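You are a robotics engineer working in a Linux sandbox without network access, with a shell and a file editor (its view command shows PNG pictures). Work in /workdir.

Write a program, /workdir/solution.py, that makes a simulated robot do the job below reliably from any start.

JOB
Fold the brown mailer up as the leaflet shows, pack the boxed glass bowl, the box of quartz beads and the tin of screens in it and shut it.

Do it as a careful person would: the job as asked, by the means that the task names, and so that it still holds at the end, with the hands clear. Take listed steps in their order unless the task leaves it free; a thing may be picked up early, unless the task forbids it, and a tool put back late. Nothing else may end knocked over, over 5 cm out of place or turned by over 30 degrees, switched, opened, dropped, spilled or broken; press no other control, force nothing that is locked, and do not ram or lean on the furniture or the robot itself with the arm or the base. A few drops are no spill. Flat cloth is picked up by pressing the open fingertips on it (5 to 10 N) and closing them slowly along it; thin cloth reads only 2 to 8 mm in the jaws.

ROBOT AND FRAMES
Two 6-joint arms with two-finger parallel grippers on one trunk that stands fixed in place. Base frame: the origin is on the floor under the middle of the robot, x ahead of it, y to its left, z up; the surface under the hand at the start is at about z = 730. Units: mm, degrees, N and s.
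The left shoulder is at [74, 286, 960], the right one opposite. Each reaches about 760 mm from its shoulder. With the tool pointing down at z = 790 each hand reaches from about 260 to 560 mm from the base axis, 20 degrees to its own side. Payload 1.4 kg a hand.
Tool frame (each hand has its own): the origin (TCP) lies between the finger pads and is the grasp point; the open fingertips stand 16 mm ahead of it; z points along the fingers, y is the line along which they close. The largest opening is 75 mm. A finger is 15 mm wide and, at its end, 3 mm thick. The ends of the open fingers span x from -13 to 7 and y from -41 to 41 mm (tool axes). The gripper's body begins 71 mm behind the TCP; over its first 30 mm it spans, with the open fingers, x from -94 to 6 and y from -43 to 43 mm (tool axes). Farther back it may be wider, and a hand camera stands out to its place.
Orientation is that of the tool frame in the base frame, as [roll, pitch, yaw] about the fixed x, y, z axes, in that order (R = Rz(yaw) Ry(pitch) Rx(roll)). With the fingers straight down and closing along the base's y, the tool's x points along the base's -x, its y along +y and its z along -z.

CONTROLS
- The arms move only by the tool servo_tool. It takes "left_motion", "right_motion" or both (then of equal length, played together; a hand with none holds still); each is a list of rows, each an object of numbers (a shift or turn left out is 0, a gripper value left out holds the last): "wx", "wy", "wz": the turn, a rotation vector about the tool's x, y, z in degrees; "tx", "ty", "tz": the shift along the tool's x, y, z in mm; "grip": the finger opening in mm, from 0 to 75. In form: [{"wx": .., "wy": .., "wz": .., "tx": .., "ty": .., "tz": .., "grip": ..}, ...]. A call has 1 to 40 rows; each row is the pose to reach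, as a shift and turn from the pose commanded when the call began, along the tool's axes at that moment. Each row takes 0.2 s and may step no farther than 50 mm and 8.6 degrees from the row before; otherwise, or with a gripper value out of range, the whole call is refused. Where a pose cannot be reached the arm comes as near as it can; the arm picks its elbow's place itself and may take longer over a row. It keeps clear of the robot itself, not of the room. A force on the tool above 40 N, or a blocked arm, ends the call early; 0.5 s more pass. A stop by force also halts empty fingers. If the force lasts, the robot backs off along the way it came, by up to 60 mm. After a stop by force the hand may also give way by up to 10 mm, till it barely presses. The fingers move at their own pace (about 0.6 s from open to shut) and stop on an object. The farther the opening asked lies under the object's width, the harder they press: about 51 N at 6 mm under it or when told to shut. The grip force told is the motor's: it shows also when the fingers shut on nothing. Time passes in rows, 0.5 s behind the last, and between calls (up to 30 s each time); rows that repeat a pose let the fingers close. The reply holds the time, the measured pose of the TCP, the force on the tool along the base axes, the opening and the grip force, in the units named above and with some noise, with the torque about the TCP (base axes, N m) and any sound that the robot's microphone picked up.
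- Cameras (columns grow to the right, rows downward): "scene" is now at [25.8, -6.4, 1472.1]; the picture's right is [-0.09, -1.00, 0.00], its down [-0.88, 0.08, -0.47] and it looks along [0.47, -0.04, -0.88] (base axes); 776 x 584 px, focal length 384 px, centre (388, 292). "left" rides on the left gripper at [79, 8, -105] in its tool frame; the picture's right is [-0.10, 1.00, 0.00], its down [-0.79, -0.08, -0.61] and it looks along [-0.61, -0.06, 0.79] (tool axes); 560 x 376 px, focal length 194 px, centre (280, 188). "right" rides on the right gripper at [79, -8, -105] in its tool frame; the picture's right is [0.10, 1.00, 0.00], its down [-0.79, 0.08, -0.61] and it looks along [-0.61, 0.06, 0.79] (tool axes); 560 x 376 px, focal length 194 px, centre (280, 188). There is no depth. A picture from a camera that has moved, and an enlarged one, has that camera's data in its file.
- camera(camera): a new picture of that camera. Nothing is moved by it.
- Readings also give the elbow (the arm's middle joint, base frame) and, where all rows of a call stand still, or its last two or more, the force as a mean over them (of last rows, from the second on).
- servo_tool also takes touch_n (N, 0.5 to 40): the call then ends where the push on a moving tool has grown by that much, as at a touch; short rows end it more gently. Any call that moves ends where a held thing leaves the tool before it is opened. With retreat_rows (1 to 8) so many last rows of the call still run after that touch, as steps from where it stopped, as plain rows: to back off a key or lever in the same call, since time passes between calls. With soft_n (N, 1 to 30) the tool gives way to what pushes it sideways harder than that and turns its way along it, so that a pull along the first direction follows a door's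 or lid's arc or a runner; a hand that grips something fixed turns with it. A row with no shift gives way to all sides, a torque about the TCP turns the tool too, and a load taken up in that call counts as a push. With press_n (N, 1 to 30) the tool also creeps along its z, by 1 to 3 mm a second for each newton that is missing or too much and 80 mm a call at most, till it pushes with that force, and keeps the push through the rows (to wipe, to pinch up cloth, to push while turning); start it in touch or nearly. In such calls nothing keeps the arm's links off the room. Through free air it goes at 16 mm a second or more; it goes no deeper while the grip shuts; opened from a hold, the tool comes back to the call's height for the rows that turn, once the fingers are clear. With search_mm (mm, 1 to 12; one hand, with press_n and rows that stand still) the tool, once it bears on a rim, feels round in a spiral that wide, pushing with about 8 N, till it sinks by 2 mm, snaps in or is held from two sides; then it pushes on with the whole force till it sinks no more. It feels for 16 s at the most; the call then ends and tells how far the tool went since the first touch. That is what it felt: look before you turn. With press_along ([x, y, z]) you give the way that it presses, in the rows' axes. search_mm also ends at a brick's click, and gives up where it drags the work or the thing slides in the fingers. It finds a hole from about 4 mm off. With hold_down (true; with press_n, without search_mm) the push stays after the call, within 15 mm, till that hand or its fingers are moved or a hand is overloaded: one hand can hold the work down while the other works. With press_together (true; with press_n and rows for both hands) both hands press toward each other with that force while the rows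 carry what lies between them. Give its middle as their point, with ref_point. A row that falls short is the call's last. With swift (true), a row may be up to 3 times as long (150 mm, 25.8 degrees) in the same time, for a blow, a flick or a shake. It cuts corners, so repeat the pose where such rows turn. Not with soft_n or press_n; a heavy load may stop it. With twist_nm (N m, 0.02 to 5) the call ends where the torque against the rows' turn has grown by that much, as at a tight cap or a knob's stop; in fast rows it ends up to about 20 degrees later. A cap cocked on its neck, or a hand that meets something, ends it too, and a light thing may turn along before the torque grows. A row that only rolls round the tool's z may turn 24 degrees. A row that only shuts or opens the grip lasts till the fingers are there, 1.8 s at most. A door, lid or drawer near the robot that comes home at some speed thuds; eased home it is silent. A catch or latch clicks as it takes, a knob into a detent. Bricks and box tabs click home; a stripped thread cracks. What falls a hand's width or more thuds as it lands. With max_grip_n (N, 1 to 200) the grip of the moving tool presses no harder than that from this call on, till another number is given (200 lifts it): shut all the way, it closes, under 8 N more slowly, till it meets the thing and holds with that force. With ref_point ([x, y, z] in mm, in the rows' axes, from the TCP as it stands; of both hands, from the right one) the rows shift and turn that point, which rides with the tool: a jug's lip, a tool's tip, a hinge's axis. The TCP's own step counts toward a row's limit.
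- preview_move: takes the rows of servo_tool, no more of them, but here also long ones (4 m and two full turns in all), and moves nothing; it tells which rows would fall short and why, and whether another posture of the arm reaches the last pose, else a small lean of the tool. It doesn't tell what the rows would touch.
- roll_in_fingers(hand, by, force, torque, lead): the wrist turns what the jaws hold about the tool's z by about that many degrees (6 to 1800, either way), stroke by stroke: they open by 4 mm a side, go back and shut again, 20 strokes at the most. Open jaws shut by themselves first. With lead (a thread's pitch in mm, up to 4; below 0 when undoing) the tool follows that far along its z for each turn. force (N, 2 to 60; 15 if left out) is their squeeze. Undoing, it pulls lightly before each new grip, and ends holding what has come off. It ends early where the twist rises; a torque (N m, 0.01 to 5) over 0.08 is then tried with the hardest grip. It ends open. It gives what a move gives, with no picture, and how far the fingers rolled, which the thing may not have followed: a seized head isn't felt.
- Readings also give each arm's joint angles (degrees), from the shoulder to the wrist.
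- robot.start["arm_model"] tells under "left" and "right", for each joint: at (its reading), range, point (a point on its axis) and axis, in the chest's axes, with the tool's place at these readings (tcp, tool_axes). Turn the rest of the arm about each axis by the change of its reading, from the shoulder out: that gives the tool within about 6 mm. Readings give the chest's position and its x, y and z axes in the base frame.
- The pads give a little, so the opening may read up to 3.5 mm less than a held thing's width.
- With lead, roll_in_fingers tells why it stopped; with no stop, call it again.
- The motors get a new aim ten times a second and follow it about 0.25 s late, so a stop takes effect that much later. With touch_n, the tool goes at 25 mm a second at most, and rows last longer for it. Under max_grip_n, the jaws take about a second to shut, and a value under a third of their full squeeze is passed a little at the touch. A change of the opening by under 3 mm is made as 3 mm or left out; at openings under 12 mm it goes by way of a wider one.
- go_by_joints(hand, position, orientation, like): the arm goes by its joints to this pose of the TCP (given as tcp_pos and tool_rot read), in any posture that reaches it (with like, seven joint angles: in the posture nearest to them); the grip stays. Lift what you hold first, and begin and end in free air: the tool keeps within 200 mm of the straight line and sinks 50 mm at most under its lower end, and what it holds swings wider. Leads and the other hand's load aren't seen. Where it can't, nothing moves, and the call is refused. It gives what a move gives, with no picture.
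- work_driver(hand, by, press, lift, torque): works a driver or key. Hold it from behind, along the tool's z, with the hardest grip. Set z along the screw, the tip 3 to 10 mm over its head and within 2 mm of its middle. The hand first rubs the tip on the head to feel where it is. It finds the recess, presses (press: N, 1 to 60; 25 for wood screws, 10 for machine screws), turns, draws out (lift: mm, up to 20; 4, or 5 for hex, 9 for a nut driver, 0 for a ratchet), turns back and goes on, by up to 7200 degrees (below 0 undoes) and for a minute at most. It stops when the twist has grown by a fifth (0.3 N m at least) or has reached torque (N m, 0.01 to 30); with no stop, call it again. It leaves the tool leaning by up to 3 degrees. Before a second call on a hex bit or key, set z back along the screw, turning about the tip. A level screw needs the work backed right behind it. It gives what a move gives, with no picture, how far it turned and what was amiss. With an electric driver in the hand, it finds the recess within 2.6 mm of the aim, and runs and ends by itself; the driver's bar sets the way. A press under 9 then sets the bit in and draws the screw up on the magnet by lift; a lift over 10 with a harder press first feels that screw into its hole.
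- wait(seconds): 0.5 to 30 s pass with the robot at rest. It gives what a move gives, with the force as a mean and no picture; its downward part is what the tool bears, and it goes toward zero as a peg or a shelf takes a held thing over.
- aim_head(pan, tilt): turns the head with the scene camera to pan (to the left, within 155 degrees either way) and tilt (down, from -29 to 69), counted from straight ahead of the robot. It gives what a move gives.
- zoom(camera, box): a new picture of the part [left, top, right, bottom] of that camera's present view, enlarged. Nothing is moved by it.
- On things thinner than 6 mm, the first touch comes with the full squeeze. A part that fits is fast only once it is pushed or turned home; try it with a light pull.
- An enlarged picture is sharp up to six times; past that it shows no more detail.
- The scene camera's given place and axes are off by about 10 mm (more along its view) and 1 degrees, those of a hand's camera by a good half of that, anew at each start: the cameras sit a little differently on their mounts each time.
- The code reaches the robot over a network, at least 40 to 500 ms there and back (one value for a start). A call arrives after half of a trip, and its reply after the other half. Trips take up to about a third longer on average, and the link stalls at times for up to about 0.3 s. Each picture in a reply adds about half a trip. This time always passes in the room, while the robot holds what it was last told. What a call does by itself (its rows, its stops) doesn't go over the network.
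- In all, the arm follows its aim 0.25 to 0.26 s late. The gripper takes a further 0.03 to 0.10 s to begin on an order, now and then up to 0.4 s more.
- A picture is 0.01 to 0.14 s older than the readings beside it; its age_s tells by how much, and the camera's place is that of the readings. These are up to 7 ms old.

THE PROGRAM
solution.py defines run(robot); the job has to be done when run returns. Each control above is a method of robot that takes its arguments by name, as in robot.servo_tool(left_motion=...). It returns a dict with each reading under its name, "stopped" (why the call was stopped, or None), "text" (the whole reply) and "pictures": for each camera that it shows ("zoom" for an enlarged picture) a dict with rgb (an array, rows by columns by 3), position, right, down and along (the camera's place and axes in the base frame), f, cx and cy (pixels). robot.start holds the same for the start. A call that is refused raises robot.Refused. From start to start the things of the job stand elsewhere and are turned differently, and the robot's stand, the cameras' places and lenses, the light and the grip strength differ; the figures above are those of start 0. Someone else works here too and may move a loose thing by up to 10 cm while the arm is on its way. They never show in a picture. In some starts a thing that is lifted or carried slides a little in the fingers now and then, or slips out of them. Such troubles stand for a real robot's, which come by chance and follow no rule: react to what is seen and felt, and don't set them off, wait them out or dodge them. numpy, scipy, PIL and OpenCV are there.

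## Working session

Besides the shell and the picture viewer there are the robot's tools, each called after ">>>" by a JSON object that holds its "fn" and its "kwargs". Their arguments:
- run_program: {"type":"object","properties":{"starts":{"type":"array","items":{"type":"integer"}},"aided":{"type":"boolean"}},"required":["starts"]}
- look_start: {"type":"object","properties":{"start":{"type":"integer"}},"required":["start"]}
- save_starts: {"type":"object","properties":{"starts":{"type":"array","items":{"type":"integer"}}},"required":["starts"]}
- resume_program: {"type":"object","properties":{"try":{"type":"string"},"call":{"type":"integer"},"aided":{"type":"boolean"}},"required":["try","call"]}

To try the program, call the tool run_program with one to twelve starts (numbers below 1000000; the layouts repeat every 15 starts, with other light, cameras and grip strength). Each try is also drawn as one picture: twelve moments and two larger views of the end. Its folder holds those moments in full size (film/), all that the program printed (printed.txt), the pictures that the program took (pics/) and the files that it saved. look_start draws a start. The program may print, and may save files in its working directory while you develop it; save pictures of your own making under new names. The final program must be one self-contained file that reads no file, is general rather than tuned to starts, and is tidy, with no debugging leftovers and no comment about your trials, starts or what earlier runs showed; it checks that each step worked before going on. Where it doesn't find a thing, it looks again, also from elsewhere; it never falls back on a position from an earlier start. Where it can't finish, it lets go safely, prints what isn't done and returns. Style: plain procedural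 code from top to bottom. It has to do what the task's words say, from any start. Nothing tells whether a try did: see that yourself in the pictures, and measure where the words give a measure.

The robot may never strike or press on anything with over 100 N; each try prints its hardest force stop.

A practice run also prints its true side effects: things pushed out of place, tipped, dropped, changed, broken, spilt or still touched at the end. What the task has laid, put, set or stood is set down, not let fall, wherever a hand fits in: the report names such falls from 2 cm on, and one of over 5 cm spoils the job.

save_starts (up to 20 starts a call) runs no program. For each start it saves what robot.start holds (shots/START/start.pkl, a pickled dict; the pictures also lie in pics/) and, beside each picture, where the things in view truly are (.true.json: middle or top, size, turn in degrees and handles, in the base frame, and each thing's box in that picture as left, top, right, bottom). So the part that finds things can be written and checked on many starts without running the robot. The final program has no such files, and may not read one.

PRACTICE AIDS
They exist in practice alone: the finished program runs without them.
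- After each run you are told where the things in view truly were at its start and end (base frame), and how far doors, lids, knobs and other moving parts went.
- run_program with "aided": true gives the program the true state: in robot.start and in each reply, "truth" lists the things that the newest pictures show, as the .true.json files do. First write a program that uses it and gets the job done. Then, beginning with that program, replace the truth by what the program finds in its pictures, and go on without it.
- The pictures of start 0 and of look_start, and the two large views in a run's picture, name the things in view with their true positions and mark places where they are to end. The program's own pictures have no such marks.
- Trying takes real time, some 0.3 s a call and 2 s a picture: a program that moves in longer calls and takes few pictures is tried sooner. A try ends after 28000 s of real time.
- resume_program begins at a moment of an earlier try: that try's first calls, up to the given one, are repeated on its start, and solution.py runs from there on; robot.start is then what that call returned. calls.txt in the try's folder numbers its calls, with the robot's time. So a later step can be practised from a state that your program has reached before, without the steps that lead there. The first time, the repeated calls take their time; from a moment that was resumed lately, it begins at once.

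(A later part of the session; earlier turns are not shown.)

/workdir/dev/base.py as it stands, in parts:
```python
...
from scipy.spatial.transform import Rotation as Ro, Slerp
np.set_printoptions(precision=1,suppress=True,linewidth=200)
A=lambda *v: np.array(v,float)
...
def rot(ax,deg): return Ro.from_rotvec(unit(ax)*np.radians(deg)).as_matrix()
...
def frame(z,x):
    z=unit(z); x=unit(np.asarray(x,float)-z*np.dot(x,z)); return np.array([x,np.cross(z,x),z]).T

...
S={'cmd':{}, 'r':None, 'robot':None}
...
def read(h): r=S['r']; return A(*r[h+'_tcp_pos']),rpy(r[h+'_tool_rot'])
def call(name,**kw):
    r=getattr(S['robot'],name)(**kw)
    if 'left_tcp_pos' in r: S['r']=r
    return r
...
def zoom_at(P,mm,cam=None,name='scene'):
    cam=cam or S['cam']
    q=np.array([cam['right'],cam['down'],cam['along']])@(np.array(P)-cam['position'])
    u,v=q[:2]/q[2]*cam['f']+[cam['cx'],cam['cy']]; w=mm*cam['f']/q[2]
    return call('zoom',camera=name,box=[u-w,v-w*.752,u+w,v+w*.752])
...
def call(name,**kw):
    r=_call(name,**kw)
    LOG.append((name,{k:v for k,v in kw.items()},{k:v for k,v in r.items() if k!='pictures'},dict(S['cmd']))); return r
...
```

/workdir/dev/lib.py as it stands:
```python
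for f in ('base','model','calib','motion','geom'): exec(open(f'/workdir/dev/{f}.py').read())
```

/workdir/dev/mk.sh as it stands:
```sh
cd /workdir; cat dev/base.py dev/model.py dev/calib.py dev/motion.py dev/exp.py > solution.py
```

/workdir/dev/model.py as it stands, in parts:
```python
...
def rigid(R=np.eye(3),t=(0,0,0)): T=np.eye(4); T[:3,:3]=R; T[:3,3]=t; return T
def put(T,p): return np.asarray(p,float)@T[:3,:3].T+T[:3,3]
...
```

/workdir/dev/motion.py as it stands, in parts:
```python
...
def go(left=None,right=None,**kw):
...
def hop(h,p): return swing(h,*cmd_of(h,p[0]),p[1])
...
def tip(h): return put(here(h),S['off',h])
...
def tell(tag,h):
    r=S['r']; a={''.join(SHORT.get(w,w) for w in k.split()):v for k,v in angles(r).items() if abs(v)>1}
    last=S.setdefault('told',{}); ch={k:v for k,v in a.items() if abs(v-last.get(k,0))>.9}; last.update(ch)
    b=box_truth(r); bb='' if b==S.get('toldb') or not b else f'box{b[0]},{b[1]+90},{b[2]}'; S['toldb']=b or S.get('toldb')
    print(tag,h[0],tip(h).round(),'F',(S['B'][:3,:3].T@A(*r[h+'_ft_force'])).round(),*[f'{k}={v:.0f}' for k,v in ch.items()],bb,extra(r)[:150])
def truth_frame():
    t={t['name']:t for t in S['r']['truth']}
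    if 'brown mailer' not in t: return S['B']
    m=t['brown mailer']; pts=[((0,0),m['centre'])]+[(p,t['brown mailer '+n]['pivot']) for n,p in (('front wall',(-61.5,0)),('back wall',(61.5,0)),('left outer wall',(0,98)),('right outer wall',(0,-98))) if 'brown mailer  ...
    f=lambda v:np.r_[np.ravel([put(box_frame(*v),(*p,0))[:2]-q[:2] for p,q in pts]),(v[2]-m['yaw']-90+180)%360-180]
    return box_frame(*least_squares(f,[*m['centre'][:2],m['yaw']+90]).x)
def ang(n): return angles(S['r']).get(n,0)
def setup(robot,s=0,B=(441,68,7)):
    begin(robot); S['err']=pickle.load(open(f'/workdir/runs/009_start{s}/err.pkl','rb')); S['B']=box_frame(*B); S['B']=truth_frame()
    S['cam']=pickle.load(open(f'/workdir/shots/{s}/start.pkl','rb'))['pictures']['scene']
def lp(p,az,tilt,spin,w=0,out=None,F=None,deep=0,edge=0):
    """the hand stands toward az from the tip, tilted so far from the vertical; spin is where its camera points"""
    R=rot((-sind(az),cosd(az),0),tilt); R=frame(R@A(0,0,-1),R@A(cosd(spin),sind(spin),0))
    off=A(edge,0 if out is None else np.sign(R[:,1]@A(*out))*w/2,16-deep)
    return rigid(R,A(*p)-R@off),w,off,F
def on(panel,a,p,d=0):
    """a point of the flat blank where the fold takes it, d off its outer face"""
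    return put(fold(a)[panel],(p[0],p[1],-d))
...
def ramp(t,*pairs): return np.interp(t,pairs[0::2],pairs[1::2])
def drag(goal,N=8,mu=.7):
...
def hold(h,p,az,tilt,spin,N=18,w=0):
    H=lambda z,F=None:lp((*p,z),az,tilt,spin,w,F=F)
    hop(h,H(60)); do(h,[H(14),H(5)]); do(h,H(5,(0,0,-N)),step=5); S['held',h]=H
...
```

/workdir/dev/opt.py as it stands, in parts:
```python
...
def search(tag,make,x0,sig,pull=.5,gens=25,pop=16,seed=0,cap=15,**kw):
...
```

>>> {"fn": "run_program", "kwargs": {"starts": [0], "aided": true}}

```text
start 0: the program ran to its end; ended at 126 s after 72 calls; force stops 0; side effects: spares mailer is still touched; picture: runs/036_start0/film.png
truly, at the start (base frame, mm): brown mailer middle [441.0, 68.0, 731.0], turned -83.0 degrees; boxed glass bowl middle [322.0, -175.0, 742.0], turned 13.0 degrees; brown mailer inside top [445.0, 68.0, 733.0], turned -83.0 degrees; box of quartz beads middle [299.0, -296.0, 739.0], turned -43.0 degrees; tin of screens middle [421.0, -313.0, 739.0], turned -63.0 degrees; brown mailer front wall middle [349.0, 57.0, 731.0], turned to 0.0 degrees (shut 90.0, open 0.0); brown mailer right front ear middle [364.0, -65.0, 731.0], turned to -0.0 degrees (shut 90.0, open 0.0); brown mailer left front ear middle [336.0, 178.0, 731.0], turned to -0.0 degrees (shut 90.0, open 0.0); brown mailer right inner wall middle [464.0, -130.0, 731.0], turned to 0.0 degrees (shut 90.0, open 0.0); brown mailer right wall top middle [460.0, -96.0, 731.0], turned to 0.0 degrees (shut 90.0, open 0.0); brown mailer right outer wall middle [456.0, -62.0, 731.0], turned to 0.0 degrees (shut 90.0, open 0.0); brown mailer left outer wall middle [426.0, 197.0, 731.0], turned to 0.0 degrees (shut 90.0, open 0.0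); brown mailer left wall top middle [422.0, 231.0, 731.0], turned to 0.0 degrees (shut 90.0, open 0.0); mailer leaflet middle [649.0, -285.0, 863.0], turned -90.0 degrees; brown mailer back wall middle [534.0, 78.0, 731.0], turned to -0.0 degrees (shut 90.0, open 0.0); brown mailer left inner wall middle [418.0, 265.0, 731.0], turned to 0.0 degrees (shut 90.0, open 0.0)
truly, at the end (base frame, mm): brown mailer middle [373.0, 137.0, 731.0], turned -73.0 degrees; boxed glass bowl middle [322.0, -175.0, 742.0], turned 13.0 degrees; brown mailer inside top [377.0, 138.0, 733.0], turned -73.0 degrees; box of quartz beads middle [299.0, -296.0, 739.0], turned -43.0 degrees; tin of screens middle [421.0, -313.0, 739.0], turned -63.0 degrees; brown mailer right outer wall middle [412.0, 13.0, 732.0], turned to 0.0 degrees (shut 90.0, open 0.0); brown mailer right front ear middle [322.0, -7.0, 732.0], turned to 0.0 degrees (shut 90.0, open 0.0); brown mailer left lid wing middle [517.0, 297.0, 732.0], turned to 1.2 degrees (shut 90.0, open 0.0); brown mailer right wall top middle [422.0, -21.0, 732.0], turned to 0.2 degrees (shut 90.0, open 0.0); brown mailer front wall middle [284.0, 109.0, 732.0], turned to 0.1 degrees (shut 90.0, open 0.0); brown mailer right inner wall middle [432.0, -53.0, 732.0], turned to -0.0 degrees (shut 90.0, open 0.0); brown mailer right back ear middle [497.0, 47.0, 732.0], turned to 0.0 degrees (shut 90.0, open 0.0); brown mailer tuck flap middle [633.0, 218.0, 732.0], turned to 0.0 degrees (shut 90.0, open 0.0); brown mailer lid middle [549.0, 192.0, 732.0], turned to -0.1 degrees (shut 90.0, open 0.0); brown mailer back wall middle [462.0, 165.0, 732.0], turned to 0.0 degrees (shut 90.0, open 0.0); brown mailer left back ear middle [424.0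, 281.0, 732.0], turned to 0.1 degrees (shut 90.0, open 0.0)
truly, parts that move: brown mailer front wall turns from 90 (shut) to 0 (open) degrees: 0 at the start, 0 to 0.1 on the way, 0.1 at the end; brown mailer right front ear turns from 90 (shut) to 0 (open) degrees: -0 at the start, -0 to -0 on the way, 0 at the end; brown mailer left front ear turns from 90 (shut) to 0 (open) degrees: -0 at the start, -0 to 0.1 on the way, 0.1 at the end; brown mailer right inner wall turns from 90 (shut) to 0 (open) degrees: 0 at the start, 0 to 0 on the way, -0 at the end; brown mailer right wall top turns from 90 (shut) to 0 (open) degrees: 0 at the start, 0 to 0.2 on the way, 0.2 at the end; brown mailer right outer wall turns from 90 (shut) to 0 (open) degrees: 0 at the start, 0 to 0 on the way, 0 at the end; brown mailer left outer wall turns from 90 (shut) to 0 (open) degrees: 0 at the start, 0 to 0.1 on the way, 0.1 at the end; brown mailer left wall top turns from 90 (shut) to 0 (open) degrees: 0 at the start, 0 to 0.5 on the way, 0.5 at the end
(370, 140, 18) [373.  135.3  16.4]
110 25 109 7 [228.  124.9  -0.8] [223.5 120.9  -1.4]
223,-1.3:0.0/0.0 223,-0.5:0.0/0.0 223,-0.2:0.0/0.0 224,1.0:0.0/0.0 223,4.7:1.0/0.7 223,7.2:1.4/1.2 222,14.9:2.9/2.5 222,20.5:4.1/3.5
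110 12 109 7 [229.8 123.5  -0.4] [223.2 120.7  -1.2]
223,-0.7:0.0/1.1 224,-0.2:0.0/1.2 224,0.8:0.0/1.3 224,1.4:0.0/1.2 223,4.2:0.7/1.6 224,7.6:1.4/2.2 221,13.6:0.0/1.4 196,19.4:0.0/1.2
110 25 109 10 [227.3 124.3  -0.6] [221.2 121.1  -1.7]
221,-1.3:0.0/1.1 222,-0.8:0.0/1.1 222,-0.4:0.0/1.1 222,0.9:0.0/1.5 222,2.6:0.0/1.7 222,4.5:0.7/2.1 221,12.4:2.2/3.4 220,17.5:3.2/4.3
110 25 19 7 [231.6 125.1   0. ] [227.1 122.   -0.6]
222,0.8:0.0/1.0 222,1.1:0.0/1.0 223,1.6:0.0/1.0 223,2.5:0.0/1.0 222,5.2:0.8/1.2 201,10.8:0.0/1.2
110 12 109 10 [230.9 122.8  -0.7] [222.5 119.   -1.4]
223,-0.9:0.0/1.3 223,-0.6:0.0/1.2 223,-0.3:0.0/1.2 223,1.0:0.0/1.3 223,4.0:0.6/1.7 222,7.3:1.3/2.3 181,13.0:0.0/1.2
```

```bash
cd /workdir; for r in 029 030 031; do echo == $r; grep -v "^truly" runs/${r}_start0/printed.txt | cut -c1-170 | tail -20; done
```

```text
== 029
0 63.7 63.7 rest 30.5 30.5
10 70.7 71.4 rest 40.1 40.1
30 76.7 77.3 rest 44.1 44.1
0 76.8 76.8 rest 44.1 44.1
0 77.8 77.8 rest 44.2 44.1
0 129.0 129.0 rest 68.0 67.8
10 132.6 133.0 rest 78.9 78.9
30 130.9 131.7 rest 79.1 78.9
30 130.2 131.3 rest 79.1 78.9
0 132.9 132.9 rest 79.3 78.9
0 133.5 133.5 rest 79.1 79.0
== 030
hold l [-23. -16.  -1.] F [ 0.  1. 26.] box[441, 68, 731],7,0 
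0.06 0 75 -1 0 from 0 0:0.7 2:0.6 4:0.8 6:1.4
0.15 0 60 -1 0 from 0 1:0.7 2:0.8 4:1.0 7:1.3
0 0 0 None 0 from 0 1:0.9 4:0.9 5:0.9 7:0.7
0.2 0 0 None 0 from 0 2:1.2 1:6.8 1:9.2
0 0 30 1 0 from 0 0:0.6 2:0.9 4:1.1 6:0.7 8:1.9
0.06 0 75 -1 1 from 0 1:1.3 1:6.1 1:8.1
0.1 -0.5 75 -1 0 from 1.3 2:-0.3 4:-0.3 5:-0.3 7:0.0 8:-0.1 10:0.3
0.1 0.5 75 -1 0 from 0 1:0.9 2:1.3 3:1.5 6:1.7
0.1 0 0 None 1 from 0.5 4:-0.1 6:-0.4 7:-0.2
0.06 0 75 -1 0 from 0 2:0.1 2:0.6 5:0.8
0.15 0 60 -1 0 from 0.5 2:0.3 4:0.6 6:0.5 7:0.9 8:1.0 10:0.7
0 0 0 None 0 from 0 1:0.6 3:0.6 5:0.6 6:0.9
0.2 0 0 None 0 from 0 1:1.2 3:1.3
0 0 30 1 0 from 0 1:0.7 2:0.8 4:1.1 7:1.2 8:1.1
0.06 0 75 -1 1 from 0 1:3.2 1:7.1 1:9.7
0.1 -0.5 75 -1 0 from 1.2 1:-0.3 4:-0.3 4:-0.3 6:-0.0 8:0.2
0.1 0.5 75 -1 0 from 0 0:1.4 2:1.5 4:1.3
0.1 0 0 None 1 from 0 2:0.4 5:0.6 7:0.9
== 031
hold l [-25. -26.  -2.] F [ 0.  1. 27.] box[441, 68, 731],7,0 
8 0.1 0 60 from 0 [-119.3    0.2] 1:1.0 2:1.3 5:1.3 8:1.2 10:1.3 OK [441, 68]
8 0 0 0 from 0 [-121.5    0.1] 1:0.8 3:0.8 6:0.9 8:0.9 11:1.0 OK [441, 68]
8 0.1 -0.5 60 from 0 [-121.7    0.3] 1:1.2 4:1.3 5:1.3 7:1.2 8:1.4 [442, 68]
8 0.1 0 60 from 0 [-119.2    0.6] 2:1.2 2:1.2 5:1.5 7:1.4 10:1.6 OK [442, 68]
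8 0 0 0 from 0 [-121.7    0.1] 2:1.0 3:0.9 5:1.1 8:0.8 10:0.7 OK [442, 67]
8 0.1 -0.5 60 from 0 [-121.6    0. ] 1:1.0 2:1.2 4:1.4 7:1.3 9:1.5 [442, 67]
STOP stopped in row 12 (left hand): the force on the tool passed its limit at 40 N (the readings are from after the stop); the commanded pose is now the measured one
12 0.1 0 60 from 0 [-119.8    0.4] 4:1.4 5:1.7 6:1.6 8:1.7 10:1.5 OK [444, 67]
12 0 0 0 from 0 [-120.3    1.7] 2:1.3 5:1.2 7:1.3 9:1.8 10:1.3 OK [443, 67]
12 0.1 -0.5 60 from 0 [-119.1    1.9] 3:1.4 4:1.8 5:1.8 8:1.8 [443, 66]
12 0.1 0 60 from 0 [-115.8    2.7] 3:1.6 5:1.3 6:1.7 8:1.9 10:1.7 11:2.3 OK [443, 66]
12 0 0 0 from 0 [-118.9    2. ] 3:1.5 4:1.5 7:1.5 9:1.6 11:1.7 OK [443, 66]
12 0.1 -0.5 60 from 0 [-120.1    1.6] 2:1.8 4:1.9 6:1.8 8:1.6 10:1.9 OK [443, 66]
16 0.1 0 60 from 0 [-115.8    1.7] 3:2.0 6:1.8 8:2.3 10:1.7 12:2.1 OK [443, 65]
16 0 0 0 from 0 [-118.6    2.6] 3:1.3 5:1.6 9:1.1 10:1.5 OK [443, 64]
16 0.1 -0.5 60 from 0 [-118.     1.3] 2:2.1 4:2.1 6:2.1 8:2.1 11:2.0 OK [443, 64]
16 0.1 0 60 from 0 [-114.9    3.2] 4:1.7 4:2.1 8:1.9 10:2.3 OK [443, 64]
16 0 0 0 from 0 [-117.9    2.5] 3:1.7 5:1.7 8:1.7 10:1.8 OK [443, 64]
16 0.1 -0.5 60 from 0 [-117.9    2.9] 3:2.0 5:2.0 7:1.9 9:2.0 12:2.1 OK [443, 64]
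```

```bash
cd /workdir; ls runs/036_start0/pics runs/036_start0/film; python3 -c "
from PIL import Image
import glob
f=sorted(glob.glob('runs/036_start0/pics/0[1-9]*_left.png'))[0]
Image.open(f).crop((180,90,380,250)).resize((800,640),Image.LANCZOS).save('/tmp/a.png')"
```

```text
runs/036_start0/film:
00_0s.png
01_13s.png
02_27s.png
03_40s.png
04_51s.png
05_64s.png
06_70s.png
07_82s.png
08_93s.png
09_104s.png
10_118s.png
11_126s.png

runs/036_start0/pics:
000_left.json
000_left.png
000_right.json
000_right.png
000_scene.json
000_scene.png
017_left.json
017_left.png
034_left.json
034_left.png
```

```bash
cd /workdir; cat > dev/exp.py <<'EOF'
def run(robot):
    setup(robot); drag((370,140,18))
    hold('right',(10,-20),-124,45,-90)
    n=A(-.945,-.326,0); call('aim_head',pan=30,tilt=55); S['cam']=call('camera',camera='scene')['pictures']['scene']
    for az,tilt,spin,edge,N,y in ((110,12,109,7,7,121),(110,12,109,7,7,102),(110,25,109,7,7,102),(110,12,109,7,10,102)):
        def W(a,gap=0,up=0,F=None):
            p=on('wingL',{'back':a},(225+(121-y)*.345,y),-1.5)-n*(2.5+gap)+(0,0,up-1.5)
            return lp(p,az,tilt,spin,F=F,edge=edge)
        S['B']=truth_frame()
        hop('left',W(0,6,30)); go(left=[W(0,6,8),W(0,6,0,(0,0,-4))]); p0=tip('left'); go(left=W(0,F=n*N+(0,0,-3)),step=5); o=[]; print(az,tilt,spin,N,y,p0,tip('left'))
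        for a in (0,1.4,2,2.5,3,3.5,4,5,6,8):
            go(left=W(a,F=n*N+(0,0,min(a*.2,1.7))),step=2); p=tip('left'); o.append(f"{p[0]:.0f},{p[1]:.0f},{p[2]:.1f}:{ang('back wall'):.1f}/{ang('lid'):.1f}/{ang('left lid wing'):.1f}")
            if y==121 and a in (0,3,4,5): zoom_at(put(S['B'],(225,121,5)),30)
            if p[0]<212: break
        print(*o); go(left=W(a,10)); go(left=W(0,10,40))
EOF
sh dev/mk.sh
```

```text
(no output)
```

>>> {"fn": "run_program", "kwargs": {"starts": [0], "aided": true}}

```text
start 0: the program ran to its end; ended at 97 s after 58 calls; force stops 0; side effects: spares mailer is still touched; picture: runs/037_start0/film.png
truly, at the start (base frame, mm): brown mailer middle [441.0, 68.0, 731.0], turned -83.0 degrees; boxed glass bowl middle [322.0, -175.0, 742.0], turned 13.0 degrees; brown mailer inside top [445.0, 68.0, 733.0], turned -83.0 degrees; box of quartz beads middle [299.0, -296.0, 739.0], turned -43.0 degrees; tin of screens middle [421.0, -313.0, 739.0], turned -63.0 degrees; brown mailer front wall middle [349.0, 57.0, 731.0], turned to 0.0 degrees (shut 90.0, open 0.0); brown mailer right front ear middle [364.0, -65.0, 731.0], turned to -0.0 degrees (shut 90.0, open 0.0); brown mailer left front ear middle [336.0, 178.0, 731.0], turned to -0.0 degrees (shut 90.0, open 0.0); brown mailer right inner wall middle [464.0, -130.0, 731.0], turned to 0.0 degrees (shut 90.0, open 0.0); brown mailer right wall top middle [460.0, -96.0, 731.0], turned to 0.0 degrees (shut 90.0, open 0.0); brown mailer right outer wall middle [456.0, -62.0, 731.0], turned to 0.0 degrees (shut 90.0, open 0.0); brown mailer left outer wall middle [426.0, 197.0, 731.0], turned to 0.0 degrees (shut 90.0, open 0.0); brown mailer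 left wall top middle [422.0, 231.0, 731.0], turned to 0.0 degrees (shut 90.0, open 0.0); mailer leaflet middle [649.0, -285.0, 863.0], turned -90.0 degrees; brown mailer back wall middle [534.0, 78.0, 731.0], turned to -0.0 degrees (shut 90.0, open 0.0); brown mailer left inner wall middle [418.0, 265.0, 731.0], turned to 0.0 degrees (shut 90.0, open 0.0)
truly, at the end (base frame, mm): brown mailer middle [373.0, 135.0, 731.0], turned -74.0 degrees; boxed glass bowl middle [322.0, -175.0, 742.0], turned 13.0 degrees; brown mailer inside top [377.0, 137.0, 733.0], turned -74.0 degrees; box of quartz beads middle [299.0, -296.0, 739.0], turned -43.0 degrees; tin of screens middle [421.0, -313.0, 739.0], turned -63.0 degrees; brown mailer left lid wing middle [520.0, 294.0, 732.0], turned to 1.2 degrees (shut 90.0, open 0.0); brown mailer back wall middle [462.0, 162.0, 732.0], turned to 0.0 degrees (shut 90.0, open 0.0); brown mailer right outer wall middle [410.0, 11.0, 732.0], turned to 0.0 degrees (shut 90.0, open 0.0); brown mailer front wall middle [284.0, 109.0, 732.0], turned to 0.1 degrees (shut 90.0, open 0.0); brown mailer tuck flap middle [634.0, 213.0, 732.0], turned to 0.0 degrees (shut 90.0, open 0.0); brown mailer right back ear middle [496.0, 44.0, 732.0], turned to 0.0 degrees (shut 90.0, open 0.0); brown mailer lid middle [550.0, 188.0, 732.0], turned to -0.1 degrees (shut 90.0, open 0.0); brown mailer right front ear middle [320.0, -8.0, 732.0], turned to 0.0 degrees (shut 90.0, open 0.0); brown mailer right wall top middle [420.0, -23.0, 732.0], turned to 0.2 degrees (shut 90.0, open 0.0); brown mailer left back ear middle [426.0, 279.0, 732.0], turned to 0.0 degrees (shut 90.0, open 0.0); brown mailer left outer wall middle [336.0, 260.0, 732.0],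 turned to 0.0 degrees (shut 90.0, open 0.0)
truly, parts that move: brown mailer front wall turns from 90 (shut) to 0 (open) degrees: 0 at the start, 0 to 0.1 on the way, 0.1 at the end; brown mailer right front ear turns from 90 (shut) to 0 (open) degrees: -0 at the start, -0 to -0 on the way, 0 at the end; brown mailer left front ear turns from 90 (shut) to 0 (open) degrees: -0 at the start, -0 to 0.1 on the way, 0.1 at the end; brown mailer right inner wall turns from 90 (shut) to 0 (open) degrees: 0 at the start, 0 to 0 on the way, -0 at the end; brown mailer right wall top turns from 90 (shut) to 0 (open) degrees: 0 at the start, 0 to 0.2 on the way, 0.2 at the end; brown mailer right outer wall turns from 90 (shut) to 0 (open) degrees: 0 at the start, 0 to 0 on the way, 0 at the end; brown mailer left outer wall turns from 90 (shut) to 0 (open) degrees: 0 at the start, 0 to 0.1 on the way, 0 at the end; brown mailer left wall top turns from 90 (shut) to 0 (open) degrees: 0 at the start, 0 to 0.5 on the way, 0.5 at the end
(370, 140, 18) [372.8 134.8  16.4]
110 12 109 7 121 [229.5 123.8  -0.8] [224.3 120.   -1. ]
224,120,-0.8:0.0/0.0/0.0 224,120,0.7:0.0/0.0/0.0 224,120,2.2:0.0/0.0/0.0 224,120,2.8:0.0/0.0/0.0 199,116,4.0:0.0/0.0/0.0
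110 12 109 7 102 [236.5 103.6  -0.6] [231.7 100.1  -1.4]
231,99,-0.7:0.0/0.0/0.0 231,99,1.6:0.0/0.0/0.0 211,95,3.7:0.0/0.0/0.0
110 25 109 7 102 [236.6 106.4  -0.6] [229.6 101.2  -1.6]
230,101,-1.4:0.0/0.0/0.0 230,101,1.3:0.0/0.0/0.5 231,101,2.5:0.0/0.5/0.6 230,101,2.8:0.5/0.6/0.6 230,101,4.7:0.9/0.8/0.8 230,101,6.7:1.4/1.2/1.1 230,101,8.9:1.9/1.6/1.4 230,101,12.3:2.6/2.2/1.9 230,101,14.1:2.9/2.5/2.2 229,101,20.5:4.3/3.6/3.1
110 12 109 10 102 [239.  105.8  -0.8] [229.  100.1  -1.6]
230,100,-1.0:0.0/0.0/1.1 230,100,0.4:0.0/0.0/1.3 230,100,1.8:0.0/0.0/1.4 230,100,2.3:0.0/0.0/1.4 230,100,3.8:0.6/0.7/1.7 230,100,5.1:0.9/1.0/1.8 230,100,6.9:1.3/1.5/2.2 189,93,11.0:0.0/0.0/1.2
```

```bash
cd /workdir; cat > dev/exp.py <<'EOF'
def run(robot):
    setup(robot); drag((360,150,20))
    hold('right',(10,-20),-124,45,-90)
    n=A(-.945,-.326,0); t=A(-.326,.945,0); Z=A(0,0,1)
    for w,side,lean,yaw,N in ((0,12,-5,0,7),(70,12,6,0,7),(70,0,6,0,7),(70,25,6,0,7),(70,12,6,25,7),(70,12,6,-25,7),(0,12,0,30,7),(0,12,0,-30,7),(0,35,0,0,7),(70,12,6,0,5),(70,25,6,0,5),(70,25,6,25,5),(70,25,6,-25,5)):
        def W(a,gap=0,up=0,F=None):
            p=on('wingL',{'back':a},(228,112),-1.5)-n*((0 if w else 2.5)+gap)+(0,0,up-1.5)
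            R=rot(t,lean)@rot(Z,yaw)@rot(n,side)
            R=R@frame(-Z,t); off=A(7 if side else 0,np.sign(R[:,1]@-n)*w/2,16)
            return rigid(R,p-R@off),w,off,F
        S['B']=truth_frame(); w0=ang('left lid wing')
        hop('left',W(0,8,30)); go(left=[W(0,8,8),W(0,8,0,(0,0,-4))]); go(left=W(0,F=n*N+(0,0,-3)),step=5); o=[]; p0=tip('left')
        for a in (2,4,6,9):
            go(left=W(a,F=n*N+(0,0,min(a*.2,1.7))),step=2); p=tip('left'); o.append(f"{p[2]:.0f}:{ang('back wall'):.1f}")
            if p[0]<p0[0]-12: break
        print(w,side,lean,yaw,N,'z',W(0)[0][:3,2].round(2),w0,p0,*o); go(left=W(a,10)); go(left=W(0,10,40))
        if ang('left lid wing')>.6 or ang('back wall')>.5: go(left=[W(0,-14,30),W(0,-14,3,(0,0,-4)),W(0,-14,30)],step=8)
EOF
sed -i 's/^np.set_printoptions(precision=1/np.set_printoptions(precision=2/' dev/base.py; sed -i "s/w0,p0,\*o/w0,p0.round(1),*o/" dev/exp.py; sh dev/mk.sh
```

```text
(no output)
```

>>> {"fn": "run_program", "kwargs": {"starts": [0], "aided": true}}

```text
start 0: the program ran to its end; ended at 233 s after 119 calls; force stops 0; side effects: spares mailer is still touched; picture: runs/038_start0/film.png
truly, at the start (base frame, mm): brown mailer middle [441.0, 68.0, 731.0], turned -83.0 degrees; boxed glass bowl middle [322.0, -175.0, 742.0], turned 13.0 degrees; brown mailer inside top [445.0, 68.0, 733.0], turned -83.0 degrees; box of quartz beads middle [299.0, -296.0, 739.0], turned -43.0 degrees; tin of screens middle [421.0, -313.0, 739.0], turned -63.0 degrees; brown mailer front wall middle [349.0, 57.0, 731.0], turned to 0.0 degrees (shut 90.0, open 0.0); brown mailer right front ear middle [364.0, -65.0, 731.0], turned to -0.0 degrees (shut 90.0, open 0.0); brown mailer left front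 ear middle [336.0, 178.0, 731.0], turned to -0.0 degrees (shut 90.0, open 0.0); brown mailer right inner wall middle [464.0, -130.0, 731.0], turned to 0.0 degrees (shut 90.0, open 0.0); brown mailer right wall top middle [460.0, -96.0, 731.0], turned to 0.0 degrees (shut 90.0, open 0.0); brown mailer right outer wall middle [456.0, -62.0, 731.0], turned to 0.0 degrees (shut 90.0, open 0.0); brown mailer left outer wall middle [426.0, 197.0, 731.0], turned to 0.0 degrees (shut 90.0, open 0.0); brown mailer left wall top middle [422.0, 231.0, 731.0], turned to 0.0 degrees (shut 90.0, open 0.0); mailer leaflet middle [649.0, -285.0, 863.0], turned -90.0 degrees; brown mailer back wall middle [534.0, 78.0, 731.0], turned to -0.0 degrees (shut 90.0, open 0.0); brown mailer left inner wall middle [418.0, 265.0, 731.0], turned to 0.0 degrees (shut 90.0, open 0.0)
truly, at the end (base frame, mm): brown mailer middle [364.0, 146.0, 731.0], turned -71.0 degrees; boxed glass bowl middle [322.0, -175.0, 742.0], turned 13.0 degrees; brown mailer inside top [368.0, 147.0, 733.0], turned -71.0 degrees; box of quartz beads middle [299.0, -296.0, 739.0], turned -43.0 degrees; tin of screens middle [421.0, -313.0, 739.0], turned -63.0 degrees; brown mailer left lid wing middle [504.0, 310.0, 732.0], turned to -0.0 degrees (shut 90.0, open 0.0); brown mailer back wall middle [452.0, 176.0, 732.0], turned to 0.0 degrees (shut 90.0, open 0.0); brown mailer right outer wall middle [405.0, 23.0, 731.0], turned to 0.0 degrees (shut 90.0, open 0.0); brown mailer front wall middle [276.0, 116.0, 732.0], turned to 0.0 degrees (shut 90.0, open 0.0); brown mailer left back ear middle [412.0, 291.0, 732.0], turned to 0.0 degrees (shut 90.0, open 0.0); brown mailer right back ear middle [490.0, 59.0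, 732.0], turned to 0.0 degrees (shut 90.0, open 0.0); brown mailer lid middle [539.0, 205.0, 732.0], turned to -0.1 degrees (shut 90.0, open 0.0); brown mailer right front ear middle [316.0, 1.0, 732.0], turned to 0.0 degrees (shut 90.0, open 0.0); brown mailer right wall top middle [416.0, -10.0, 732.0], turned to 0.2 degrees (shut 90.0, open 0.0); brown mailer tuck flap middle [622.0, 233.0, 732.0], turned to 0.3 degrees (shut 90.0, open 0.0); brown mailer left outer wall middle [322.0, 269.0, 731.0], turned to 0.0 degrees (shut 90.0, open 0.0)
truly, parts that move: brown mailer front wall turns from 90 (shut) to 0 (open) degrees: 0 at the start, 0 to 0.1 on the way, 0 at the end; brown mailer right front ear turns from 90 (shut) to 0 (open) degrees: -0 at the start, -0 to -0 on the way, 0 at the end; brown mailer left front ear turns from 90 (shut) to 0 (open) degrees: -0 at the start, -0 to 0.1 on the way, 0.1 at the end; brown mailer right inner wall turns from 90 (shut) to 0 (open) degrees: 0 at the start, 0 to 0 on the way, -0 at the end; brown mailer right wall top turns from 90 (shut) to 0 (open) degrees: 0 at the start, 0 to 0.2 on the way, 0.2 at the end; brown mailer right outer wall turns from 90 (shut) to 0 (open) degrees: 0 at the start, 0 to 0 on the way, 0 at the end; brown mailer left outer wall turns from 90 (shut) to 0 (open) degrees: 0 at the start, 0 to 0 on the way, 0 at the end; brown mailer left wall top turns from 90 (shut) to 0 (open) degrees: 0 at the start, 0 to 0.5 on the way, 0.5 at the end
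(360, 150, 20) [363.09 145.09  18.35]
0 12 -5 0 7 z [ 0.15 -0.17 -0.97] 0 [228.2 111.2  -1.2] 3:0.0 4:0.0
70 12 6 0 7 z [-0.03 -0.23 -0.97] 0 [226.1 113.6  -1.4] 2:0.0 6:0.0
70 0 6 0 7 z [-0.1  -0.03 -0.99] 0 [228.8 109.9  -0.6] 2:0.0 8:1.6 14:2.9 24:5.0
70 25 6 0 7 z [ 0.05 -0.43 -0.9 ] 0 [225.6 114.2  -1.9] 1:0.0 8:1.7 13:2.9 23:4.9
70 12 6 25 7 z [ 0.05 -0.18 -0.98] 0 [229.1 113.6  -0.9] 2:0.0 8:1.7 13:2.7 22:4.7
70 12 6 -25 7 z [-0.12 -0.24 -0.96] 0 [226.9 112.6  -1.1] 3:0.0 7:0.0
0 12 0 30 7 z [ 0.16 -0.14 -0.98] 0 [226.2 110.1  -1.2] 2:0.0 8:1.7 13:2.5 25:5.4
0 12 0 -30 7 z [-0.04 -0.2  -0.98] 0 [230.6 113.3  -0.9] 4:0.0
0 35 0 0 7 z [ 0.19 -0.54 -0.82] 0 [228.9 114.9  -2.2] 2:0.5 8:1.5 14:2.8 22:4.6
70 12 6 0 5 z [-0.03 -0.23 -0.97] 0 [228.8 112.3  -0.8] 2:0.0 6:0.0
70 25 6 0 5 z [ 0.05 -0.43 -0.9 ] 0 [226.7 113.4  -1.7] 3:0.6 9:1.9 14:3.2 23:5.2
70 25 6 25 5 z [ 0.2  -0.34 -0.92] 0 [226.  113.4  -1.3] 2:0.5 8:1.8 14:3.0 23:5.2
70 25 6 -25 5 z [-0.13 -0.45 -0.88] 0 [228.9 113.3  -1.4] 3:0.0 7:0.0
```

```bash
cd /workdir
sed -i 's/^np.set_printoptions(precision=2/np.set_printoptions(precision=1/' dev/base.py
cat > dev/exp.py <<'EOF'
def back_wall():
    hold('right',(-25,-70),-124,50,-57); tell('hold','right')
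    n=A(-.945,-.326,0)
    def W(a,gap=0,up=0,F=None):
        p=on('wingL',{'back':a},(227,115),-1.5)-n*(2.5+gap)+(0,0,up-1.5-ramp(a,45,0,90,12))
        az=ramp(a,10,134,70,90)
        return lp(p,az,ramp(a,0,27,135,38),az,F=F,edge=7)
    hop('left',W(0,7,50)); go(left=[W(0,7,8),W(0,7,0,(0,0,-4))]); go(left=W(0,F=n*7+(0,0,-3)),step=5); tell('touch','left')
    F=lambda a:n*ramp(a,10,7,30,4,60,2,135,1.3)+(0,0,ramp(a,0,0,8,1.7,45,1,90,0,135,-1.3))
    go(left=[W(a,F=F(a)) for a in (2,4,8)],step=2); tell(8,'left')
    for A0 in (20,40,60,80,100,120,135):
        go(left=[W(a,F=F(a)) for a in (A0-10,A0-5,A0)],step=8); tell(A0,'left')
    call('wait',seconds=10); tell('w','left'); call('camera',camera='scene')
    go(left=[W(a) for a in range(130,60,-10)]); tell('back','left')
    go(left=W(70,20,40)); tell('off','left'); call('camera',camera='scene')
def run(robot):
    setup(robot); drag((370,140,18)); back_wall()
EOF
sh dev/mk.sh
```

```text
(no output)
```

>>> {"fn": "run_program", "kwargs": {"starts": [0], "aided": true}}

```text
start 0: the program ran to its end; ended at 71 s after 24 calls; force stops 0; side effects: spares mailer is still touched; picture: runs/039_start0/film.png
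truly, at the start (base frame, mm): brown mailer middle [441.0, 68.0, 731.0], turned -83.0 degrees; boxed glass bowl middle [322.0, -175.0, 742.0], turned 13.0 degrees; brown mailer inside top [445.0, 68.0, 733.0], turned -83.0 degrees; box of quartz beads middle [299.0, -296.0, 739.0], turned -43.0 degrees; tin of screens middle [421.0, -313.0, 739.0], turned -63.0 degrees; brown mailer front wall middle [349.0, 57.0, 731.0], turned to 0.0 degrees (shut 90.0, open 0.0); brown mailer right front ear middle [364.0, -65.0, 731.0], turned to -0.0 degrees (shut 90.0, open 0.0); brown mailer left front ear middle [336.0, 178.0, 731.0], turned to -0.0 degrees (shut 90.0, open 0.0); brown mailer right inner wall middle [464.0, -130.0, 731.0], turned to 0.0 degrees (shut 90.0, open 0.0); brown mailer right wall top middle [460.0, -96.0, 731.0], turned to 0.0 degrees (shut 90.0, open 0.0); brown mailer right outer wall middle [456.0, -62.0, 731.0], turned to 0.0 degrees (shut 90.0, open 0.0); brown mailer left outer wall middle [426.0, 197.0, 731.0], turned to 0.0 degrees (shut 90.0, open 0.0); brown mailer left wall top middle [422.0, 231.0, 731.0], turned to 0.0 degrees (shut 90.0, open 0.0); mailer leaflet middle [649.0, -285.0, 863.0], turned -90.0 degrees; brown mailer back wall middle [534.0, 78.0, 731.0], turned to -0.0 degrees (shut 90.0, open 0.0); brown mailer left inner wall middle [418.0, 265.0, 731.0], turned to 0.0 degrees (shut 90.0, open 0.0)
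truly, at the end (base frame, mm): brown mailer middle [374.0, 137.0, 731.0], turned -73.0 degrees; boxed glass bowl middle [322.0, -175.0, 742.0], turned 13.0 degrees; brown mailer inside top [378.0, 138.0, 733.0], turned -73.0 degrees; box of quartz beads middle [299.0, -296.0, 739.0], turned -43.0 degrees; tin of screens middle [421.0, -313.0, 739.0], turned -63.0 degrees; brown mailer right outer wall middle [411.0, 12.0, 732.0], turned to 0.1 degrees (shut 90.0, open 0.0); brown mailer right front ear middle [321.0, -7.0, 732.0], turned to 0.0 degrees (shut 90.0, open 0.0); brown mailer right wall top middle [421.0, -21.0, 732.0], turned to 0.2 degrees (shut 90.0, open 0.0); brown mailer front wall middle [285.0, 110.0, 732.0], turned to 0.1 degrees (shut 90.0, open 0.0); brown mailer right inner wall middle [431.0, -54.0, 732.0], turned to -0.0 degrees (shut 90.0, open 0.0); brown mailer right back ear middle [496.0, 45.0, 735.0], turned to 0.0 degrees (shut 90.0, open 0.0); brown mailer back wall middle [463.0, 163.0, 735.0], turned to 7.1 degrees (shut 90.0, open 0.0); brown mailer left lid wing middle [519.0, 295.0, 745.0], turned to 0.1 degrees (shut 90.0, open 0.0); brown mailer left back ear middle [426.0, 280.0, 735.0], turned to 0.0 degrees (shut 90.0, open 0.0); brown mailer left front ear middle [251.0, 228.0, 732.0], turned to 0.0 degrees (shut 90.0, open 0.0); brown mailer left outer wall middle [336.0, 261.0, 732.0], turned to 0.0 degrees (shut 90.0, open 0.0)
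truly, parts that move: brown mailer front wall turns from 90 (shut) to 0 (open) degrees: 0 at the start, 0 to 0.1 on the way, 0.1 at the end; brown mailer right front ear turns from 90 (shut) to 0 (open) degrees: -0 at the start, -0 to -0 on the way, 0 at the end; brown mailer left front ear turns from 90 (shut) to 0 (open) degrees: -0 at the start, -0 to 0.1 on the way, 0 at the end; brown mailer right inner wall turns from 90 (shut) to 0 (open) degrees: 0 at the start, 0 to 0 on the way, -0 at the end; brown mailer right wall top turns from 90 (shut) to 0 (open) degrees: 0 at the start, 0 to 0.2 on the way, 0.2 at the end; brown mailer right outer wall turns from 90 (shut) to 0 (open) degrees: 0 at the start, 0 to 0.1 on the way, 0.1 at the end; brown mailer left outer wall turns from 90 (shut) to 0 (open) degrees: 0 at the start, 0 to 0 on the way, 0 at the end; brown mailer left wall top turns from 90 (shut) to 0 (open) degrees: 0 at the start, 0 to 0.5 on the way, 0.5 at the end
(370, 140, 18) [373.  135.3  16.4]
hold r [-30. -75.  -2.] F [-9. -5. 26.] box[373, 136, 731],16,0 
touch l [225. 116.  -2.] F [4. 4. 7.]  
8 l [224. 116.  21.] F [ 9.  2. -2.] Llidw=3 lid=4 b=4  
20 l [216. 116.  54.] F [ 4.  2. -2.] Llidw=6 lid=10 b=12 box[373, 136, 731],17,0 
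40 l [189. 116. 105.] F [ 9. -0. -1.] Llidw=8 lid=12 b=30  
60 l [137. 112. 139.] F [-2.  0. -2.] b=7 lid=-2  
80 l [ 85. 115. 153.] F [0. 0. 0.]  
100 l [ 29. 115. 150.] F [5. 0. 0.] box[374, 136, 731],17,0 
120 l [-25. 118. 129.] F [ 5.  1. -1.]  
135 l [-60. 117. 104.] F [3. 1. 1.]  
w l [-60. 117. 104.] F [ 1. -0. -1.]  
back l [118. 115. 149.] F [-6. -1. -0.] box[374, 137, 731],17,0 
off l [138. 123. 191.] F [-6. -0. -2.]
```

```bash
cd /workdir; cat > dev/exp.py <<'EOF'
def back_wall():
    hold('right',(-25,-70),-124,50,-57); tell('hold','right')
    n=A(-.945,-.326,0)
    def W(a,gap=0,up=0,F=None):
        p=on('wingL',{'back':a},(227,115),-1.5)-n*(2.5+gap)+(0,0,up-1.5)
        az=ramp(a,10,134,70,90)
        return lp(p,az,ramp(a,0,27,135,38),az,F=F,edge=7)
    hop('left',W(0,7,50)); go(left=[W(0,7,8),W(0,7,0,(0,0,-4))]); go(left=W(0,F=n*7+(0,0,-3)),step=5); tell('touch','left')
    F=lambda a:n*ramp(a,10,7,30,4,60,2.5,145,1.3)+(0,0,ramp(a,0,0,8,1.7,45,1,90,0,135,-1.3))
    go(left=[W(a,F=F(a)) for a in (2,4,8)],step=2); go(left=[W(a,F=F(a)) for a in range(12,41,4)],step=6); tell(40,'left')
    call('wait',seconds=3); go(left=[W(a,ramp(a,10,10,35,0)) for a in range(35,0,-5)]); tell('rest','left')
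    go(left=W(0,8,2)); go(left=W(6,0,-15,F(0)),step=5); tell('again','left')
    for A0 in (20,40,60,80,100,120,135,145):
        go(left=[W(a,0,-15,F(a)) for a in (A0-10,A0-5,A0)],step=8); tell(A0,'left')
    call('wait',seconds=10); tell('w','left'); call('camera',camera='scene')
    go(left=[W(a,0,-15) for a in range(130,60,-10)]); tell('back','left')
    go(left=W(65,20,40)); tell('off','left'); call('camera',camera='scene')
def run(robot):
    setup(robot); drag((370,140,18)); back_wall()
EOF
sh dev/mk.sh
```

```text
(no output)
```

>>> {"fn": "run_program", "kwargs": {"starts": [0], "aided": true}}

```text
start 0: the program ran to its end; ended at 87 s after 30 calls; force stops 0; side effects: spares mailer is still touched; picture: runs/040_start0/film.png
truly, at the start (base frame, mm): brown mailer middle [441.0, 68.0, 731.0], turned -83.0 degrees; boxed glass bowl middle [322.0, -175.0, 742.0], turned 13.0 degrees; brown mailer inside top [445.0, 68.0, 733.0], turned -83.0 degrees; box of quartz beads middle [299.0, -296.0, 739.0], turned -43.0 degrees; tin of screens middle [421.0, -313.0, 739.0], turned -63.0 degrees; brown mailer front wall middle [349.0, 57.0, 731.0], turned to 0.0 degrees (shut 90.0, open 0.0); brown mailer right front ear middle [364.0, -65.0, 731.0], turned to -0.0 degrees (shut 90.0, open 0.0); brown mailer left front ear middle [336.0, 178.0, 731.0], turned to -0.0 degrees (shut 90.0, open 0.0); brown mailer right inner wall middle [464.0, -130.0, 731.0], turned to 0.0 degrees (shut 90.0, open 0.0); brown mailer right wall top middle [460.0, -96.0, 731.0], turned to 0.0 degrees (shut 90.0, open 0.0); brown mailer right outer wall middle [456.0, -62.0, 731.0], turned to 0.0 degrees (shut 90.0, open 0.0); brown mailer left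 outer wall middle [426.0, 197.0, 731.0], turned to 0.0 degrees (shut 90.0, open 0.0); brown mailer left wall top middle [422.0, 231.0, 731.0], turned to 0.0 degrees (shut 90.0, open 0.0); mailer leaflet middle [649.0, -285.0, 863.0], turned -90.0 degrees; brown mailer back wall middle [534.0, 78.0, 731.0], turned to -0.0 degrees (shut 90.0, open 0.0); brown mailer left inner wall middle [418.0, 265.0, 731.0], turned to 0.0 degrees (shut 90.0, open 0.0)
truly, at the end (base frame, mm): brown mailer middle [374.0, 136.0, 731.0], turned -73.0 degrees; boxed glass bowl middle [322.0, -175.0, 742.0], turned 13.0 degrees; brown mailer inside top [378.0, 137.0, 733.0], turned -73.0 degrees; box of quartz beads middle [299.0, -296.0, 739.0], turned -43.0 degrees; tin of screens middle [421.0, -313.0, 739.0], turned -63.0 degrees; brown mailer right outer wall middle [412.0, 12.0, 731.0], turned to 0.0 degrees (shut 90.0, open 0.0); brown mailer right front ear middle [322.0, -8.0, 732.0], turned to 0.0 degrees (shut 90.0, open 0.0); brown mailer right wall top middle [422.0, -22.0, 732.0], turned to 0.2 degrees (shut 90.0, open 0.0); brown mailer front wall middle [285.0, 109.0, 732.0], turned to 0.1 degrees (shut 90.0, open 0.0); brown mailer right back ear middle [476.0, 39.0, 761.0], turned to -1.4 degrees (shut 90.0, open 0.0); brown mailer left lid wing middle [418.0, 263.0, 854.0], turned to 22.1 degrees (shut 90.0, open 0.0); brown mailer right inner wall middle [432.0, -55.0, 732.0], turned to -0.0 degrees (shut 90.0, open 0.0); brown mailer tuck flap middle [475.0, 166.0, 938.0], turned to 0.1 degrees (shut 90.0, open 0.0); brown mailer back wall middle [440.0, 156.0, 762.0], turned to 77.2 degrees (shut 90.0, open 0.0); brown mailer lid middle [458.0, 161.0, 852.0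], turned to 1.3 degrees (shut 90.0, open 0.0); brown mailer right lid wing middle [492.0, 56.0, 852.0], turned to -4.8 degrees (shut 90.0, open 0.0)
truly, parts that move: brown mailer front wall turns from 90 (shut) to 0 (open) degrees: 0 at the start, 0 to 0.1 on the way, 0.1 at the end; brown mailer right front ear turns from 90 (shut) to 0 (open) degrees: -0 at the start, -0 to -0 on the way, 0 at the end; brown mailer left front ear turns from 90 (shut) to 0 (open) degrees: -0 at the start, -0 to -0 on the way, 0 at the end; brown mailer right inner wall turns from 90 (shut) to 0 (open) degrees: 0 at the start, 0 to 0 on the way, -0 at the end; brown mailer right wall top turns from 90 (shut) to 0 (open) degrees: 0 at the start, 0 to 0.2 on the way, 0.2 at the end; brown mailer right outer wall turns from 90 (shut) to 0 (open) degrees: 0 at the start, 0 to 0 on the way, 0 at the end; brown mailer left outer wall turns from 90 (shut) to 0 (open) degrees: 0 at the start, 0 to 0 on the way, 0 at the end; brown mailer left wall top turns from 90 (shut) to 0 (open) degrees: 0 at the start, 0 to 0.5 on the way, 0.5 at the end
(370, 140, 18) [374.  134.9  16.6]
hold r [-30. -74.  -1.] F [-8. -4. 24.] box[374, 135, 731],16,0 
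touch l [225. 116.  -2.] F [2. 2. 5.]  
40 l [178. 112. 103.] F [ 6.  0. -2.] b=4 lid=-2 box[374, 135, 731],17,0 
rest l [237. 119.  17.] F [-1. -0.  3.] box[374, 136, 731],17,0 
again l [227. 117.  -0.] F [4. 5. 0.]  
20 l [221. 117.  41.] F [ 9.  1. -0.] Llidw=2 lid=4 b=14  
40 l [195. 116.  91.] F [7. 1. 0.] Llidw=5 lid=12 b=28  
60 l [157. 116. 129.] F [9. 1. 3.] Llidw=7 b=47  
80 l [104. 116. 150.] F [6. 3. 8.] Llidw=5 b=68  
100 l [ 34. 114. 147.] F [7. 1. 1.] b=96 lid=8  
120 l [-21. 116. 128.] F [5. 0. 0.] b=118  
135 l [-55. 117. 102.] F [ 4. -1.  2.] Llidw=8 Rlidw=-4 lid=8 b=134  
145 l [-68. 112.  83.] F [3. 2. 5.] Llidw=41 Rlidw=-16 Rbe=-1 lid=10 b=135  
w l [-68. 112.  83.] F [2. 1. 6.]  
back l [120. 115. 142.] F [-6. -1. -1.] Llidw=22 lid=1 b=77 Lbe=-1  
off l [153. 122. 190.] F [-6.  0. -2.] Rlidw=-5
```

```bash
cd /workdir; cat > /tmp/t.py <<'EOF'
exec(open('/workdir/dev/opt.py').read())
import sys
if sys.argv[1]=='a':
  def mk(az,t,sp,y,yw,t2,az3,t3):
    F=[]
    for a in (0,45,90,135):
        A_={'back':75,'front':a}; k=ramp(a,10,0,70,1); az2=-65+(az3+65)*k
        F.append((A_,{'left':lp((-2,y,5),az,t,sp),'right':lp(on('front',A_,(-124.3+ramp(a,0,0,45,6,90,12),yw),1 if a else 0)-(2.5*(a==0),0,0),az2,t2+(t3-t2)*k,az2,edge=7)}))
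    return F
  search('front',mk,(90,38,120,-5,-55,26,-90,28),(15,8,40,12,12,2,10,6),free=('r:front','r:table','r:fearR'))
  for s,h,o in ((1,'left','right'),(-1,'right','left')):
    n='L' if s>0 else 'R'
    def mk(az,t,sp,x,y,a0,t0,s0,a1,t1,s1):
      F=[]
      for a in (0,45,90,120,150):
        A_={'back':75,'front':77,'fear'+n:a}; k=a/150
        F.append((A_,{o:lp((x,s*y,5),s*az,t,s*sp),h:lp(on('fear'+n,A_,(-88,s*135),3),s*(a0+(a1-a0)*k),t0+(t1-t0)*k,s*(s0+(s1-s0)*k))}))
      return F
    search('fear'+n,mk,(-100,40,-150,10,-40,90,25,90,90,25,90),(15,8,40,12,12,20,8,30,20,8,30),free=(h[0]+':fear'+n,))
else:
  for s,h,o in ((1,'left','right'),(-1,'right','left')):
    n='L' if s>0 else 'R'
    def mk(az,t,sp,x,y,a0,t0,s0,a1,t1,s1,a2,t2,s2):
      F=[]
      for a in (0,30,60,90,120,150):
        A_={'back':75,'front':77,'bear'+n:a}; r=lambda *v:np.interp(a,(0,75,150),v)
        F.append((A_,{o:lp((x,s*y,5),s*az,t,s*sp),h:lp(on('bear'+n,A_,(88,s*137),3),s*r(a0,a1,a2),r(t0,t1,t2),s*r(s0,s1,s2))}))
      return F
    search('bear'+n,mk,(-100,40,-150,0,-40,95,45,170,110,35,130,120,25,110),(15,8,40,12,12,15,8,30,15,8,30,15,8,30),free=(h[0]+':bear'+n,),gens=35)
EOF
export OMP_NUM_THREADS=1; (python3 /tmp/t.py a & python3 /tmp/t.py b; wait)
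```

```text
front [109, 27, 146, -15, -96, 27, -94, 34] l:front=4@3,0 r:body=6@0,0 l:lid=7@0,0 l:tuck=10@0,3
fearL [-108, 39, -99, 11, -63, 59, 24, 99, 85, 23, 98]
fearR [-105, 32, -115, -5, -55, 94, 31, 89, 76, 35, 77]
bearL [-148, 38, -175, 15, -49, 133, 53, 181, 103, 53, 109, 108, 38, 89]
bearR [-101, 25, -91, -2, -59, 121, 53, 81, 116, 33, 111, 116, 43, 97]
```

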